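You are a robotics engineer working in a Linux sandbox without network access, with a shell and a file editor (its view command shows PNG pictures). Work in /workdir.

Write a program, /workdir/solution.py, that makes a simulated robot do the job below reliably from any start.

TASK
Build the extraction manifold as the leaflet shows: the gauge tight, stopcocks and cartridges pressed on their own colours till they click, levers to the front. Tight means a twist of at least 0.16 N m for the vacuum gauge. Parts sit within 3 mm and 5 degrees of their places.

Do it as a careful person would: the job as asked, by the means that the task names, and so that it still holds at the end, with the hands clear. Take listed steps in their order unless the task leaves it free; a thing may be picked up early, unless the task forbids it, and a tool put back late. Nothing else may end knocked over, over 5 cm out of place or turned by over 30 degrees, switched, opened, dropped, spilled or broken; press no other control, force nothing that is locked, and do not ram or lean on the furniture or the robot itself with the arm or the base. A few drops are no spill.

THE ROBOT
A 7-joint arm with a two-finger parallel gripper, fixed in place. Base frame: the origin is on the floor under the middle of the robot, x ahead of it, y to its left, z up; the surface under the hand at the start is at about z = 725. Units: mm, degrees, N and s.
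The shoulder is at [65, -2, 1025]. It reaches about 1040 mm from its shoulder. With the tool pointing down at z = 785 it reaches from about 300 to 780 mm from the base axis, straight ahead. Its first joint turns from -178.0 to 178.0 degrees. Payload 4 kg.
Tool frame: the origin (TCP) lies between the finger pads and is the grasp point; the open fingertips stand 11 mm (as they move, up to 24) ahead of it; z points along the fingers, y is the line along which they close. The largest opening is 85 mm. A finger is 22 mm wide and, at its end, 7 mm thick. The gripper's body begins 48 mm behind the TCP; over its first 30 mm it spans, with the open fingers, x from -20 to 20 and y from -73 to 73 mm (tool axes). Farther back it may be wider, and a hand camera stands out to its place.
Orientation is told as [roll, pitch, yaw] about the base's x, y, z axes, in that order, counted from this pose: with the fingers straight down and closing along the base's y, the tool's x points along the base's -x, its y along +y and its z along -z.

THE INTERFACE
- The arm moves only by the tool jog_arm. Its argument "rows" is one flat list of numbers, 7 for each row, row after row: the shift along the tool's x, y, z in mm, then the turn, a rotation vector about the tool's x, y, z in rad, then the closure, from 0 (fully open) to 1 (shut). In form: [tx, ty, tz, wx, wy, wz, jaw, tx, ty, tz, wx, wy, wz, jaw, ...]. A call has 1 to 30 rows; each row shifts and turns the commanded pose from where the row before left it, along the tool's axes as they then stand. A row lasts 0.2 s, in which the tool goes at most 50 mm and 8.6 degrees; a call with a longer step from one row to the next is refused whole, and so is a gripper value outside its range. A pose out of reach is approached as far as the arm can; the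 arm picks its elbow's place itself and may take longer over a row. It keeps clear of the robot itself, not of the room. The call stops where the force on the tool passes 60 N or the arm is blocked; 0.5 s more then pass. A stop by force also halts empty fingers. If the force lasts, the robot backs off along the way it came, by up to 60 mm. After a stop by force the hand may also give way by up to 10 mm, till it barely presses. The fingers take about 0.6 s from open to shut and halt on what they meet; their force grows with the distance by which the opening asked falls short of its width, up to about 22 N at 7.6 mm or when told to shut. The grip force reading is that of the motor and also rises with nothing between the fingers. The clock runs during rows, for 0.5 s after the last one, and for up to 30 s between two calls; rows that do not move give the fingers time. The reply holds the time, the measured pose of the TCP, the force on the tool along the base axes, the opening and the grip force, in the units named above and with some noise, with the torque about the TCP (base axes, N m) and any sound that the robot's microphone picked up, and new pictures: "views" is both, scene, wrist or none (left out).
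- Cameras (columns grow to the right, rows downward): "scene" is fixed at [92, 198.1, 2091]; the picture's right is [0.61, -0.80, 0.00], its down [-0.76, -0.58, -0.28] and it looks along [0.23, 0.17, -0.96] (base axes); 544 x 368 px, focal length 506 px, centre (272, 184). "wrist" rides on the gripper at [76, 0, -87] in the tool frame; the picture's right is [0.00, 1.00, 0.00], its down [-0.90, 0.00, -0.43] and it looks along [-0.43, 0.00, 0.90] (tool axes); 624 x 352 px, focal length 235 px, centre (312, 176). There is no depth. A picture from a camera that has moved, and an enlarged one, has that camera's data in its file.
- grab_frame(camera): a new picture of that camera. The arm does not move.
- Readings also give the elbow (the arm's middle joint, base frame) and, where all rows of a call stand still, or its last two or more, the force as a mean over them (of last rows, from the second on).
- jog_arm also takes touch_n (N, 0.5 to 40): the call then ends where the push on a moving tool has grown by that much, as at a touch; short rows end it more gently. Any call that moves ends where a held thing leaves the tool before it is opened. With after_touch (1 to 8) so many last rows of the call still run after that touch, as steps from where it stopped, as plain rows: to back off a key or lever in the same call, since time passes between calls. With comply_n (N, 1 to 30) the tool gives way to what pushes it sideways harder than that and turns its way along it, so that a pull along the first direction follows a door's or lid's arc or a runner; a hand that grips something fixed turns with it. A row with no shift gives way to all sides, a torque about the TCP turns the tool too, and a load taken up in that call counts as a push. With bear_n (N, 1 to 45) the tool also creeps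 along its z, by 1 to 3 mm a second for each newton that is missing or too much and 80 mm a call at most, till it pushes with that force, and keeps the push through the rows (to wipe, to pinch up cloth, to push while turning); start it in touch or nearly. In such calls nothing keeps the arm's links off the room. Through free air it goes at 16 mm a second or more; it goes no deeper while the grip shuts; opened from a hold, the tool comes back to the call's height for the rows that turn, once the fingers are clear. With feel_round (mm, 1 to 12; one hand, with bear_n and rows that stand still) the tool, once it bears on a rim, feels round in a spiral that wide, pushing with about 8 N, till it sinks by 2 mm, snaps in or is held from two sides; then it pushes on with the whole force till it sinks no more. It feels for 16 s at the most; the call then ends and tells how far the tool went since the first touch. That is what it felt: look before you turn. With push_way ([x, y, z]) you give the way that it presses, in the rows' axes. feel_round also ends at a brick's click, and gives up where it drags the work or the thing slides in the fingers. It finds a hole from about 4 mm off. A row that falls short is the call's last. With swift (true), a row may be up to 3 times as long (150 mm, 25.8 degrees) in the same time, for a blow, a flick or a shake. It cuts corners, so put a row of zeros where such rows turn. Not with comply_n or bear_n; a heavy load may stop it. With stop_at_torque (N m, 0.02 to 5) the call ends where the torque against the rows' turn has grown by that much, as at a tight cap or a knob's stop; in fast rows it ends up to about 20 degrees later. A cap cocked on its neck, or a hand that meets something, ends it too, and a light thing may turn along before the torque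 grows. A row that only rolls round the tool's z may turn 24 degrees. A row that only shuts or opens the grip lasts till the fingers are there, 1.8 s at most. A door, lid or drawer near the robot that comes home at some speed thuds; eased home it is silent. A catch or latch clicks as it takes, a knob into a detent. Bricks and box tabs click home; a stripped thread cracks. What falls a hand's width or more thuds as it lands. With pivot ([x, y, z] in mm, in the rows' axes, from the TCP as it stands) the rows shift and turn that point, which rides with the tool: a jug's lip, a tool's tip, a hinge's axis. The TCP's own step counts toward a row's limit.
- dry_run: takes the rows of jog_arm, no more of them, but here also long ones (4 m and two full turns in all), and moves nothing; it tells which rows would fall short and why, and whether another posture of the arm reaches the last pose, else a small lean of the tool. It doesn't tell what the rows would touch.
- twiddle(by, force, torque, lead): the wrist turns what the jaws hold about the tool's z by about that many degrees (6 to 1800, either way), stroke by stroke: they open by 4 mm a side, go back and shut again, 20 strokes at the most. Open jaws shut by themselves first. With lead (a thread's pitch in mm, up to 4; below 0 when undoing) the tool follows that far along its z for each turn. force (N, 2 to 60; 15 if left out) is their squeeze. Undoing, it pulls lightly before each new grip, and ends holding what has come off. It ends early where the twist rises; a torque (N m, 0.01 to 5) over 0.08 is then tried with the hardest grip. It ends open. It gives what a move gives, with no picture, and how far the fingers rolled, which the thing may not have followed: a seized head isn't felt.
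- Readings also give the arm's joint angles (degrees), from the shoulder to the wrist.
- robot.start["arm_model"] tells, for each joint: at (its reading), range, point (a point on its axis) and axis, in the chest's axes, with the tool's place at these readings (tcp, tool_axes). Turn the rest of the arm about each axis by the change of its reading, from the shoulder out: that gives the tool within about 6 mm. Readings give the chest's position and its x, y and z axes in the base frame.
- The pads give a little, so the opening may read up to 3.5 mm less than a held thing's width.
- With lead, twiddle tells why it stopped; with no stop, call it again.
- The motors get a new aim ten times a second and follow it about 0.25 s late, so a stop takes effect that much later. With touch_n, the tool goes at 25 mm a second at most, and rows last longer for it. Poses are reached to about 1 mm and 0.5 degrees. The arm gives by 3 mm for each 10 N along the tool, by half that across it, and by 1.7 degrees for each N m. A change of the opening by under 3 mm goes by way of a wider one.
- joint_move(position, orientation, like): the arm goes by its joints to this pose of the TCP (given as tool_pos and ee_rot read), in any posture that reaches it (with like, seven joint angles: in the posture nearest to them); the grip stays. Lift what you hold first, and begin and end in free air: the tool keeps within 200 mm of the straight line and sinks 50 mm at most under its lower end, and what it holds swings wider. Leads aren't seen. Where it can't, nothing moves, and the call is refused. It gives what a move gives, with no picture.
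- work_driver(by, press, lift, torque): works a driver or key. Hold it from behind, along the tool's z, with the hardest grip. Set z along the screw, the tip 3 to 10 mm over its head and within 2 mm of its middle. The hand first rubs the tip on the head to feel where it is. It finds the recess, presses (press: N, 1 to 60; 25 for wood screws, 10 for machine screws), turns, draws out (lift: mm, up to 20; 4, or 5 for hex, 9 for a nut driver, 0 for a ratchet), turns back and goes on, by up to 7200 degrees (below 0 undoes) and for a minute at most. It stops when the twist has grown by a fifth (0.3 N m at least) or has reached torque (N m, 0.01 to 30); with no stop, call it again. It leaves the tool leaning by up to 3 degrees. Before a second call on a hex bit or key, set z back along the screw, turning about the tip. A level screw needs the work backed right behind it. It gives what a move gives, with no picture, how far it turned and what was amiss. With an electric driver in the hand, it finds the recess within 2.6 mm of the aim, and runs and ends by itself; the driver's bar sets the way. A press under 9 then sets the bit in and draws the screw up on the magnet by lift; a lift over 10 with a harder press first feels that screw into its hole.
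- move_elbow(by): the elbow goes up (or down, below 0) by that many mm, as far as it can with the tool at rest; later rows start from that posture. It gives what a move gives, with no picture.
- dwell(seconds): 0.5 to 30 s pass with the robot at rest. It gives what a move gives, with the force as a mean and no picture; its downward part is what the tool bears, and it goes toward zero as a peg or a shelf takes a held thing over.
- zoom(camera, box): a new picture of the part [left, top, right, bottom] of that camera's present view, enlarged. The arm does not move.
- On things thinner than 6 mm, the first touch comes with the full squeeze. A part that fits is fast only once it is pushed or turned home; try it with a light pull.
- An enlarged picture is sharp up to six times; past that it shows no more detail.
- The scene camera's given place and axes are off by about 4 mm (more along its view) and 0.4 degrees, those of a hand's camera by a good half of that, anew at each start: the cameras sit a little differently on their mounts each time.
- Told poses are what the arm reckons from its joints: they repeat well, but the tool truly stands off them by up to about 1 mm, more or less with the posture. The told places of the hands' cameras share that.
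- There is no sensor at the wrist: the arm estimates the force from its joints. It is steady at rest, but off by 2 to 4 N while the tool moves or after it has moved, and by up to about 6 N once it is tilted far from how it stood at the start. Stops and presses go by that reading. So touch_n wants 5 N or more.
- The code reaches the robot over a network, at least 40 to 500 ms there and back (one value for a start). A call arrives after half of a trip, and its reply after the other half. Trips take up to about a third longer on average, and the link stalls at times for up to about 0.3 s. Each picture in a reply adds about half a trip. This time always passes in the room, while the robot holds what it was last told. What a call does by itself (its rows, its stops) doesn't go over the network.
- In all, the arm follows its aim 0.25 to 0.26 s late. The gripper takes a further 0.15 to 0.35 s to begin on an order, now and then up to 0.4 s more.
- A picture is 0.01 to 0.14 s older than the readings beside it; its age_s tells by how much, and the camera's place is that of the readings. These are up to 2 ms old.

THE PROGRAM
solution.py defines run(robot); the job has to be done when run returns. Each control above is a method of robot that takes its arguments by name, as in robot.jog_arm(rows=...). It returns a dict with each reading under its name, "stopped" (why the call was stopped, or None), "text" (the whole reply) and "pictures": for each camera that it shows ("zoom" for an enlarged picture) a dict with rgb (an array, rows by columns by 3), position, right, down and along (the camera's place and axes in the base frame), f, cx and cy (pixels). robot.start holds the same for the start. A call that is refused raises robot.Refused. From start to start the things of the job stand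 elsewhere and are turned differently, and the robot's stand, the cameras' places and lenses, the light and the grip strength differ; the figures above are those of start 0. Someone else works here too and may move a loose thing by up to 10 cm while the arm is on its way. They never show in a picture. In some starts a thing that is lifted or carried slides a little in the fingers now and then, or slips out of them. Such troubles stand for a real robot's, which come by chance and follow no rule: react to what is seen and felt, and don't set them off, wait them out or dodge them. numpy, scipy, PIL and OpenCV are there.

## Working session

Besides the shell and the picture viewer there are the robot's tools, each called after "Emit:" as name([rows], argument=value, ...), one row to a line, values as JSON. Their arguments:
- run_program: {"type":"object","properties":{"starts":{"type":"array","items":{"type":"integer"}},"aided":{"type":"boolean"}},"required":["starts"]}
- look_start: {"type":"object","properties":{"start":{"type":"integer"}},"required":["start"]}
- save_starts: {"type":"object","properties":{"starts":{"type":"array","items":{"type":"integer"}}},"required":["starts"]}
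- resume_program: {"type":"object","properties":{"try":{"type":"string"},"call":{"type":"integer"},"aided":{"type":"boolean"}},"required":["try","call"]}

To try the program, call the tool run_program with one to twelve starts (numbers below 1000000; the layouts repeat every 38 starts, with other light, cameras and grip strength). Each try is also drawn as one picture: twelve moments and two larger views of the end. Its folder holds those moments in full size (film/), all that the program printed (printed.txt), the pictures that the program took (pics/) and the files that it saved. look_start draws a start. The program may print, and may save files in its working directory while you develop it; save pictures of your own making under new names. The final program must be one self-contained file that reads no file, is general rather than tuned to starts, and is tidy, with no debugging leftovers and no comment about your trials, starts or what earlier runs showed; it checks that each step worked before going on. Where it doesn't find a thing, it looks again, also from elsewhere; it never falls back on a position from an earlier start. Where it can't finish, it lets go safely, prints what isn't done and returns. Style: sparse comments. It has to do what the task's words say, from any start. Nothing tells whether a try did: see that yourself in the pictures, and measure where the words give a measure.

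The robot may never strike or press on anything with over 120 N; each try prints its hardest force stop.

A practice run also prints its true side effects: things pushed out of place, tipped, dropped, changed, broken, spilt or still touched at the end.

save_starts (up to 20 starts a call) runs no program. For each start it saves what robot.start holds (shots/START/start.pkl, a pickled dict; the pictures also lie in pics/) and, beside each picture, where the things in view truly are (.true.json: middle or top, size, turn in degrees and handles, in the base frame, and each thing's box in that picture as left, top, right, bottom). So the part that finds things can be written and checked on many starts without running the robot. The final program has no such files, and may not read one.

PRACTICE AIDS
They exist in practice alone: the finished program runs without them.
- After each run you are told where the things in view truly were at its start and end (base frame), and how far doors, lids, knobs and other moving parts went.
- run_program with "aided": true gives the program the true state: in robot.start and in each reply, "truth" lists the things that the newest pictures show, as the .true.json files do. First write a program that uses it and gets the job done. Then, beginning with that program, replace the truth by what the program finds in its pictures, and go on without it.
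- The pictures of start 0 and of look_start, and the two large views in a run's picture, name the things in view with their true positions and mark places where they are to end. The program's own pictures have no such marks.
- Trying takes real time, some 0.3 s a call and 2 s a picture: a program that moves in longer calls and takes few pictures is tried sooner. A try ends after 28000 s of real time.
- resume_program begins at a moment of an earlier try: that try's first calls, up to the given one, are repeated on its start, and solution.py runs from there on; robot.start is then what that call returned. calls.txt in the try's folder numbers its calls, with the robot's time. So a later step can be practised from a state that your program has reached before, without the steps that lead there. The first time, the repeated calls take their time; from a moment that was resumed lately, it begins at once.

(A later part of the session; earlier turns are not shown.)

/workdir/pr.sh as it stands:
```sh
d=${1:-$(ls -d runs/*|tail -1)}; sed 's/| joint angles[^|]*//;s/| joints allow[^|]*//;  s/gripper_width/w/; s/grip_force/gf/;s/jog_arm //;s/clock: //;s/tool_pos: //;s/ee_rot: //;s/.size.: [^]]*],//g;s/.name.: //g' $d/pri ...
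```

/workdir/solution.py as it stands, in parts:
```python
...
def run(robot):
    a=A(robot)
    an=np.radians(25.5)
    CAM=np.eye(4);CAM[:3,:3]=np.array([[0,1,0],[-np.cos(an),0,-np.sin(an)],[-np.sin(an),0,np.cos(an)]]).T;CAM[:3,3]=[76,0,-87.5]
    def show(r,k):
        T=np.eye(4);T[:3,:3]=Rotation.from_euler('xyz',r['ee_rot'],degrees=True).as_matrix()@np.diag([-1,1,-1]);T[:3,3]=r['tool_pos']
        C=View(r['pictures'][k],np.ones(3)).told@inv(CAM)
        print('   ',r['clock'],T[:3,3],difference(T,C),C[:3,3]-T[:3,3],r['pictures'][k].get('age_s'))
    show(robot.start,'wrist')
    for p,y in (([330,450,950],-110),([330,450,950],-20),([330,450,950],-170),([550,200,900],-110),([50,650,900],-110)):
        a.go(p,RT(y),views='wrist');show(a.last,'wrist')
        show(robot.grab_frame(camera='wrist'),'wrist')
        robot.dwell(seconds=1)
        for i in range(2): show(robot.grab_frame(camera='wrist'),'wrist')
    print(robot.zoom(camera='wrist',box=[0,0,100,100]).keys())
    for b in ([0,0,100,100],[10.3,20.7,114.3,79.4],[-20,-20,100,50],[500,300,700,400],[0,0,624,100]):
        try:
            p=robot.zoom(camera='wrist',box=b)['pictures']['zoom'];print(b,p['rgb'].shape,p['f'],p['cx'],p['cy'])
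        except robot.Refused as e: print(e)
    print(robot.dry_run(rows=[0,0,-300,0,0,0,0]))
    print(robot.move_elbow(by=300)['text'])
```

Emit:
run_program(starts=[5], aided=true)

```text
start 5: the program crashed; ended at 4 s after 2 calls; force stops 0; side effects: none; picture: runs/007_start5/film.png
truly, at the start (base frame, mm): vacuum tank middle [368.0, 447.0, 771.0], turned -21.0 degrees; grey tube rack middle [17.0, 647.0, 760.0], turned -65.0 degrees; collection tube middle [104.0, 706.0, 763.0], turned -47.0 degrees; collection tube middle [132.0, 676.0, 763.0], turned -47.0 degrees; collection tube middle [161.0, 645.0, 763.0], turned -47.0 degrees; collection tube middle [190.0, 614.0, 763.0], turned -47.0 degrees; manifold lid middle [257.0, 704.0, 739.0], turned -31.0 degrees; red stopcock middle [663.0, 246.0, 762.0], turned -9.0 degrees; red cartridge middle [645.0, 312.0, 763.0], turned -24.0 degrees; yellow stopcock middle [583.0, 281.0, 762.0], turned -44.0 degrees; yellow cartridge middle [721.0, 278.0, 763.0], turned -24.0 degrees; green stopcock middle [703.0, 229.0, 762.0], turned 6.0 degrees; green cartridge middle [606.0, 328.0, 763.0], turned -24.0 degrees; blue stopcock middle [623.0, 264.0, 762.0], turned -34.0 degrees; blue cartridge middle [683.0, 295.0, 763.0], turned -24.0 degrees; vacuum gauge middle [686.0, 352.0, 760.0], turned -24.0 degrees
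truly, at the end (base frame, mm): vacuum tank middle [368.0, 447.0, 771.0], turned -21.0 degrees; grey tube rack middle [17.0, 647.0, 760.0], turned -65.0 degrees; collection tube middle [104.0, 706.0, 763.0], turned -47.0 degrees; collection tube middle [132.0, 676.0, 763.0], turned -47.0 degrees; collection tube middle [161.0, 645.0, 763.0], turned -47.0 degrees; collection tube middle [190.0, 614.0, 763.0], turned -47.0 degrees; manifold lid middle [257.0, 704.0, 739.0], turned -31.0 degrees; red stopcock middle [663.0, 246.0, 762.0], turned -9.0 degrees; red cartridge middle [645.0, 312.0, 763.0], turned -24.0 degrees; yellow stopcock middle [583.0, 281.0, 762.0], turned -44.0 degrees; yellow cartridge middle [721.0, 278.0, 763.0], turned -24.0 degrees; green stopcock middle [703.0, 229.0, 762.0], turned 6.0 degrees; green cartridge middle [606.0, 328.0, 763.0], turned -24.0 degrees; blue stopcock middle [623.0, 264.0, 762.0], turned -34.0 degrees; blue cartridge middle [683.0, 295.0, 763.0], turned -24.0 degrees; vacuum gauge middle [686.0, 352.0, 760.0], turned -24.0 degrees
    0.0 [  35.1  457.8 1013.9] [-0.07 -0.35 -0.37 -0.    0.02 -0.03] [ 0.07 -0.35  0.38] 0.035
jog_arm [330. 450. 950.] 1.83 None clock: 3.4 | tool_pos: [330.3, 450.0, 949.6] | ee_rot: [-0.3, -0.3, -110.1] | force: [-1.0, 3.1, -0.1] | moment: [-0.6, -0.15, -0.06] | gripper_width: 85.0 | grip_force: 0.0 | joint angles: [74.6, 35.2, 27.6, 78.4, -16.6, 70.7, 24.1] | joints allow a turn about the tool's z of: [230.0, -210.0]
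    3.4 [330.3 450.  949.6] [-0.86 -0.12 -0.33  0.01  0.05  0.02] [-0.41 -0.76  0.34] 0.047
Traceback (most recent call last):
  File "solution.py", line 457, in run
    show(robot.grab_frame(camera='wrist'),'wrist')
    ~~~~^^^^^^^^^^^^^^^^^^^^^^^^^^^^^^^^^^^^^^^^^^
  File "solution.py", line 451, in show
    T=np.eye(4);T[:3,:3]=Rotation.from_euler('xyz',r['ee_rot'],degrees=True).as_matrix()@np.diag([-1,1,-1]);T[:3,3]=r['tool_pos']
                                                   ~^^^^^^^^^^
KeyError: 'ee_rot'
```

```bash
cd /workdir; sed -i "s/robot.grab_frame(camera='wrist')/robot.jog_arm(rows=[0]*7,views='wrist')/g; s/print(robot.dry_run(rows=\[0,0,-300,0,0,0,0\]))/print(robot.dry_run(rows=[0,0,-300,0,0,0,0])['text'])/" solution.py
```

```text
(no output)
```

Emit:
run_program(starts=[5], aided=true)

```text
start 5: the program ran to its end; ended at 41 s after 33 calls; force stops 0; side effects: none; picture: runs/008_start5/film.png
truly, at the start (base frame, mm): vacuum tank middle [368.0, 447.0, 771.0], turned -21.0 degrees; grey tube rack middle [17.0, 647.0, 760.0], turned -65.0 degrees; collection tube middle [104.0, 706.0, 763.0], turned -47.0 degrees; collection tube middle [132.0, 676.0, 763.0], turned -47.0 degrees; collection tube middle [161.0, 645.0, 763.0], turned -47.0 degrees; collection tube middle [190.0, 614.0, 763.0], turned -47.0 degrees; manifold lid middle [257.0, 704.0, 739.0], turned -31.0 degrees; red stopcock middle [663.0, 246.0, 762.0], turned -9.0 degrees; red cartridge middle [645.0, 312.0, 763.0], turned -24.0 degrees; yellow stopcock middle [583.0, 281.0, 762.0], turned -44.0 degrees; yellow cartridge middle [721.0, 278.0, 763.0], turned -24.0 degrees; green stopcock middle [703.0, 229.0, 762.0], turned 6.0 degrees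; green cartridge middle [606.0, 328.0, 763.0], turned -24.0 degrees; blue stopcock middle [623.0, 264.0, 762.0], turned -34.0 degrees; blue cartridge middle [683.0, 295.0, 763.0], turned -24.0 degrees; vacuum gauge middle [686.0, 352.0, 760.0], turned -24.0 degrees
truly, at the end (base frame, mm): vacuum tank middle [368.0, 447.0, 771.0], turned -21.0 degrees; grey tube rack middle [17.0, 647.0, 760.0], turned -65.0 degrees; collection tube middle [104.0, 706.0, 763.0], turned -47.0 degrees; collection tube middle [132.0, 676.0, 763.0], turned -47.0 degrees; collection tube middle [161.0, 645.0, 763.0], turned -47.0 degrees; collection tube middle [190.0, 614.0, 763.0], turned -47.0 degrees; manifold lid middle [257.0, 704.0, 739.0], turned -31.0 degrees; red stopcock middle [663.0, 246.0, 762.0], turned -9.0 degrees; red cartridge middle [645.0, 312.0, 763.0], turned -24.0 degrees; yellow stopcock middle [583.0, 281.0, 762.0], turned -44.0 degrees; yellow cartridge middle [721.0, 278.0, 763.0], turned -24.0 degrees; green stopcock middle [703.0, 229.0, 762.0], turned 6.0 degrees; green cartridge middle [606.0, 328.0, 763.0], turned -24.0 degrees; blue stopcock middle [623.0, 264.0, 762.0], turned -34.0 degrees; blue cartridge middle [683.0, 295.0, 763.0], turned -24.0 degrees; vacuum gauge middle [686.0, 352.0, 760.0], turned -24.0 degrees
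01] [-0.53 -0.19 -0.01] 0.046
    23.7 [329.7 449.5 949.9] [-0.56  0.1   0.01  0.04  0.01 -0.01] [-0.53 -0.19 -0.01] 0.037
jog_arm [550. 200. 900.] 1.27 None clock: 26.0 | tool_pos: [551.2, 199.8, 899.9] | ee_rot: [-0.3, 0.0, -109.7] | force: [0.8, 2.5, -2.6] | moment: [-0.26, 0.23, -0.07] | gripper_width: 85.0 | grip_force: 0.0 | joint angles: [37.0, 38.7, 26.3, 81.9, -18.2, 63.8, 62.6] | joints allow a turn about the tool's z of: [270.0, -170.0]
    26.0 [551.2 199.8 899.9] [-0.79 -0.16  0.06  0.04  0.05  0.02] [-0.42 -0.69 -0.06] 0.026
    26.9 [550.9 199.7 899.9] [-0.8  -0.21  0.08  0.06  0.08 -0.05] [-0.47 -0.68 -0.08] 0.05
    29.4 [550.9 199.7 899.9] [-0.76 -0.13  0.08  0.07  0.09 -0.04] [-0.39 -0.67 -0.08] 0.052
    30.3 [550.9 199.7 899.9] [-0.76 -0.13  0.08  0.07  0.09 -0.04] [-0.39 -0.67 -0.08] 0.039
jog_arm [ 50. 650. 900.] 1.79 None clock: 34.2 | tool_pos: [51.6, 652.8, 896.2] | ee_rot: [0.3, -0.2, -110.2] | force: [-1.1, -0.9, -1.8] | moment: [0.21, -0.03, -0.13] | gripper_width: 85.0 | grip_force: 0.1 | joint angles: [99.2, 56.1, 24.9, 46.3, -20.4, 81.2, -11.5] | joints allow a turn about the tool's z of: [170.0, -200.0]
    34.2 [ 51.6 652.8 896.2] [-0.72 -0.13 -0.12  0.01  0.03 -0.03] [-0.37 -0.63  0.12] 0.02
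    35.0 [ 51.8 652.7 896. ] [-0.79 -0.41 -0.06  0.02  0.08  0.01] [-0.66 -0.6   0.07] 0.021
    37.5 [ 51.8 652.7 896. ] [-0.79 -0.4  -0.07  0.01  0.07  0.01] [-0.65 -0.61  0.07] 0.036
    38.4 [ 51.8 652.7 896. ] [-0.79 -0.4  -0.07  0.01  0.07  0.01] [-0.65 -0.6   0.07] 0.027
dict_keys(['stopped', 'text', '3.52 times; it has an f, cx and cy of its own', 'truth', 'pictures'])
[0, 0, 100, 100] (352, 624, 3) 825.9 1098.2 619.5
[10.3, 20.7, 114.3, 79.4] (352, 624, 3) 1406.9 1809.3 931.3
-20 is not a number from 0 to 624
700 is not a number from 0 to 624
[0, 0, 624, 100] (352, 624, 3) 234.6 312.0 176.0
would fall short: row 1 (row 1: joint 4, 6 at its end (1 is at the shoulder); short by 141.0 mm and 0.0 degrees; no clear posture reaches the last pose from here; it does with the tool turned by [27.0, 13.0, 0.0] degrees about the base axes)
clock: 40.8
tool_pos: [51.6, 652.6, 896.2]
ee_rot: [0.2, -0.1, -110.2]
force: [-0.5, -0.4, -2.2]
moment: [-0.08, -0.12, 0.01]
gripper_width: 85.0
grip_force: 0.0
joint angles: [95.9, 55.2, 15.1, 46.3, -12.4, 79.8, -15.1]
elbow: [29.9, 344.9, 1263.0]
out of reach, approached as far as the arm can: row 1
chest position: [-0.2, -0.1, 1024.8]
chest axes: [[1.0, 0.0, 0.0], [0.0, 1.0, 0.0], [0.0, 0.0, 1.0]]
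```

```bash
cd /workdir; bash pr.sh | grep '^   ' | head -14
```

```text
    0.0 [  35.1  457.8 1013.9] [-0.07 -0.35 -0.37 -0.    0.02 -0.03] [ 0.07 -0.35  0.38] 0.035
    3.4 [330.3 450.  949.6] [-0.86 -0.12 -0.33  0.01  0.05  0.02] [-0.41 -0.76  0.34] 0.047
    4.3 [329.9 450.1 949.9] [-0.96 -0.14 -0.18 -0.01  0.06 -0.06] [-0.46 -0.85  0.19] 0.024
    6.8 [329.9 450.1 949.9] [-0.97 -0.13 -0.09 -0.01  0.05  0.03] [-0.45 -0.86  0.1 ] 0.04
    7.6 [329.9 450.1 949.9] [-0.97 -0.14 -0.09 -0.01  0.05  0.03] [-0.46 -0.86  0.1 ] 0.031
    10.7 [330.7 449.9 950.1] [ 0.14 -0.36 -0.15 -0.06  0.07 -0.07] [-0.26 -0.29  0.14] 0.041
    11.6 [330.5 450.1 950. ] [ 0.13 -0.39 -0.13 -0.03  0.08 -0.  ] [-0.26 -0.33  0.13] 0.031
    14.1 [330.5 450.1 950. ] [ 0.13 -0.39 -0.13 -0.03  0.08 -0.  ] [-0.26 -0.33  0.13] 0.027
    14.9 [330.5 450.1 950. ] [ 0.13 -0.4  -0.13 -0.03  0.08  0.  ] [-0.26 -0.33  0.13] 0.037
    19.5 [329.2 450.  949.8] [-0.51  0.12 -0.05  0.02  0.04 -0.01] [-0.48 -0.21  0.05] 0.03
    20.4 [329.7 449.5 949.9] [-0.56  0.11  0.01  0.03  0.01 -0.01] [-0.54 -0.2  -0.01] 0.02
    22.9 [329.7 449.5 949.9] [-0.56  0.1   0.01  0.04  0.01 -0.01] [-0.53 -0.19 -0.01] 0.046
    23.7 [329.7 449.5 949.9] [-0.56  0.1   0.01  0.04  0.01 -0.01] [-0.53 -0.19 -0.01] 0.037
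    26.0 [551.2 199.8 899.9] [-0.79 -0.16  0.06  0.04  0.05  0.02] [-0.42 -0.69 -0.06] 0.026
```

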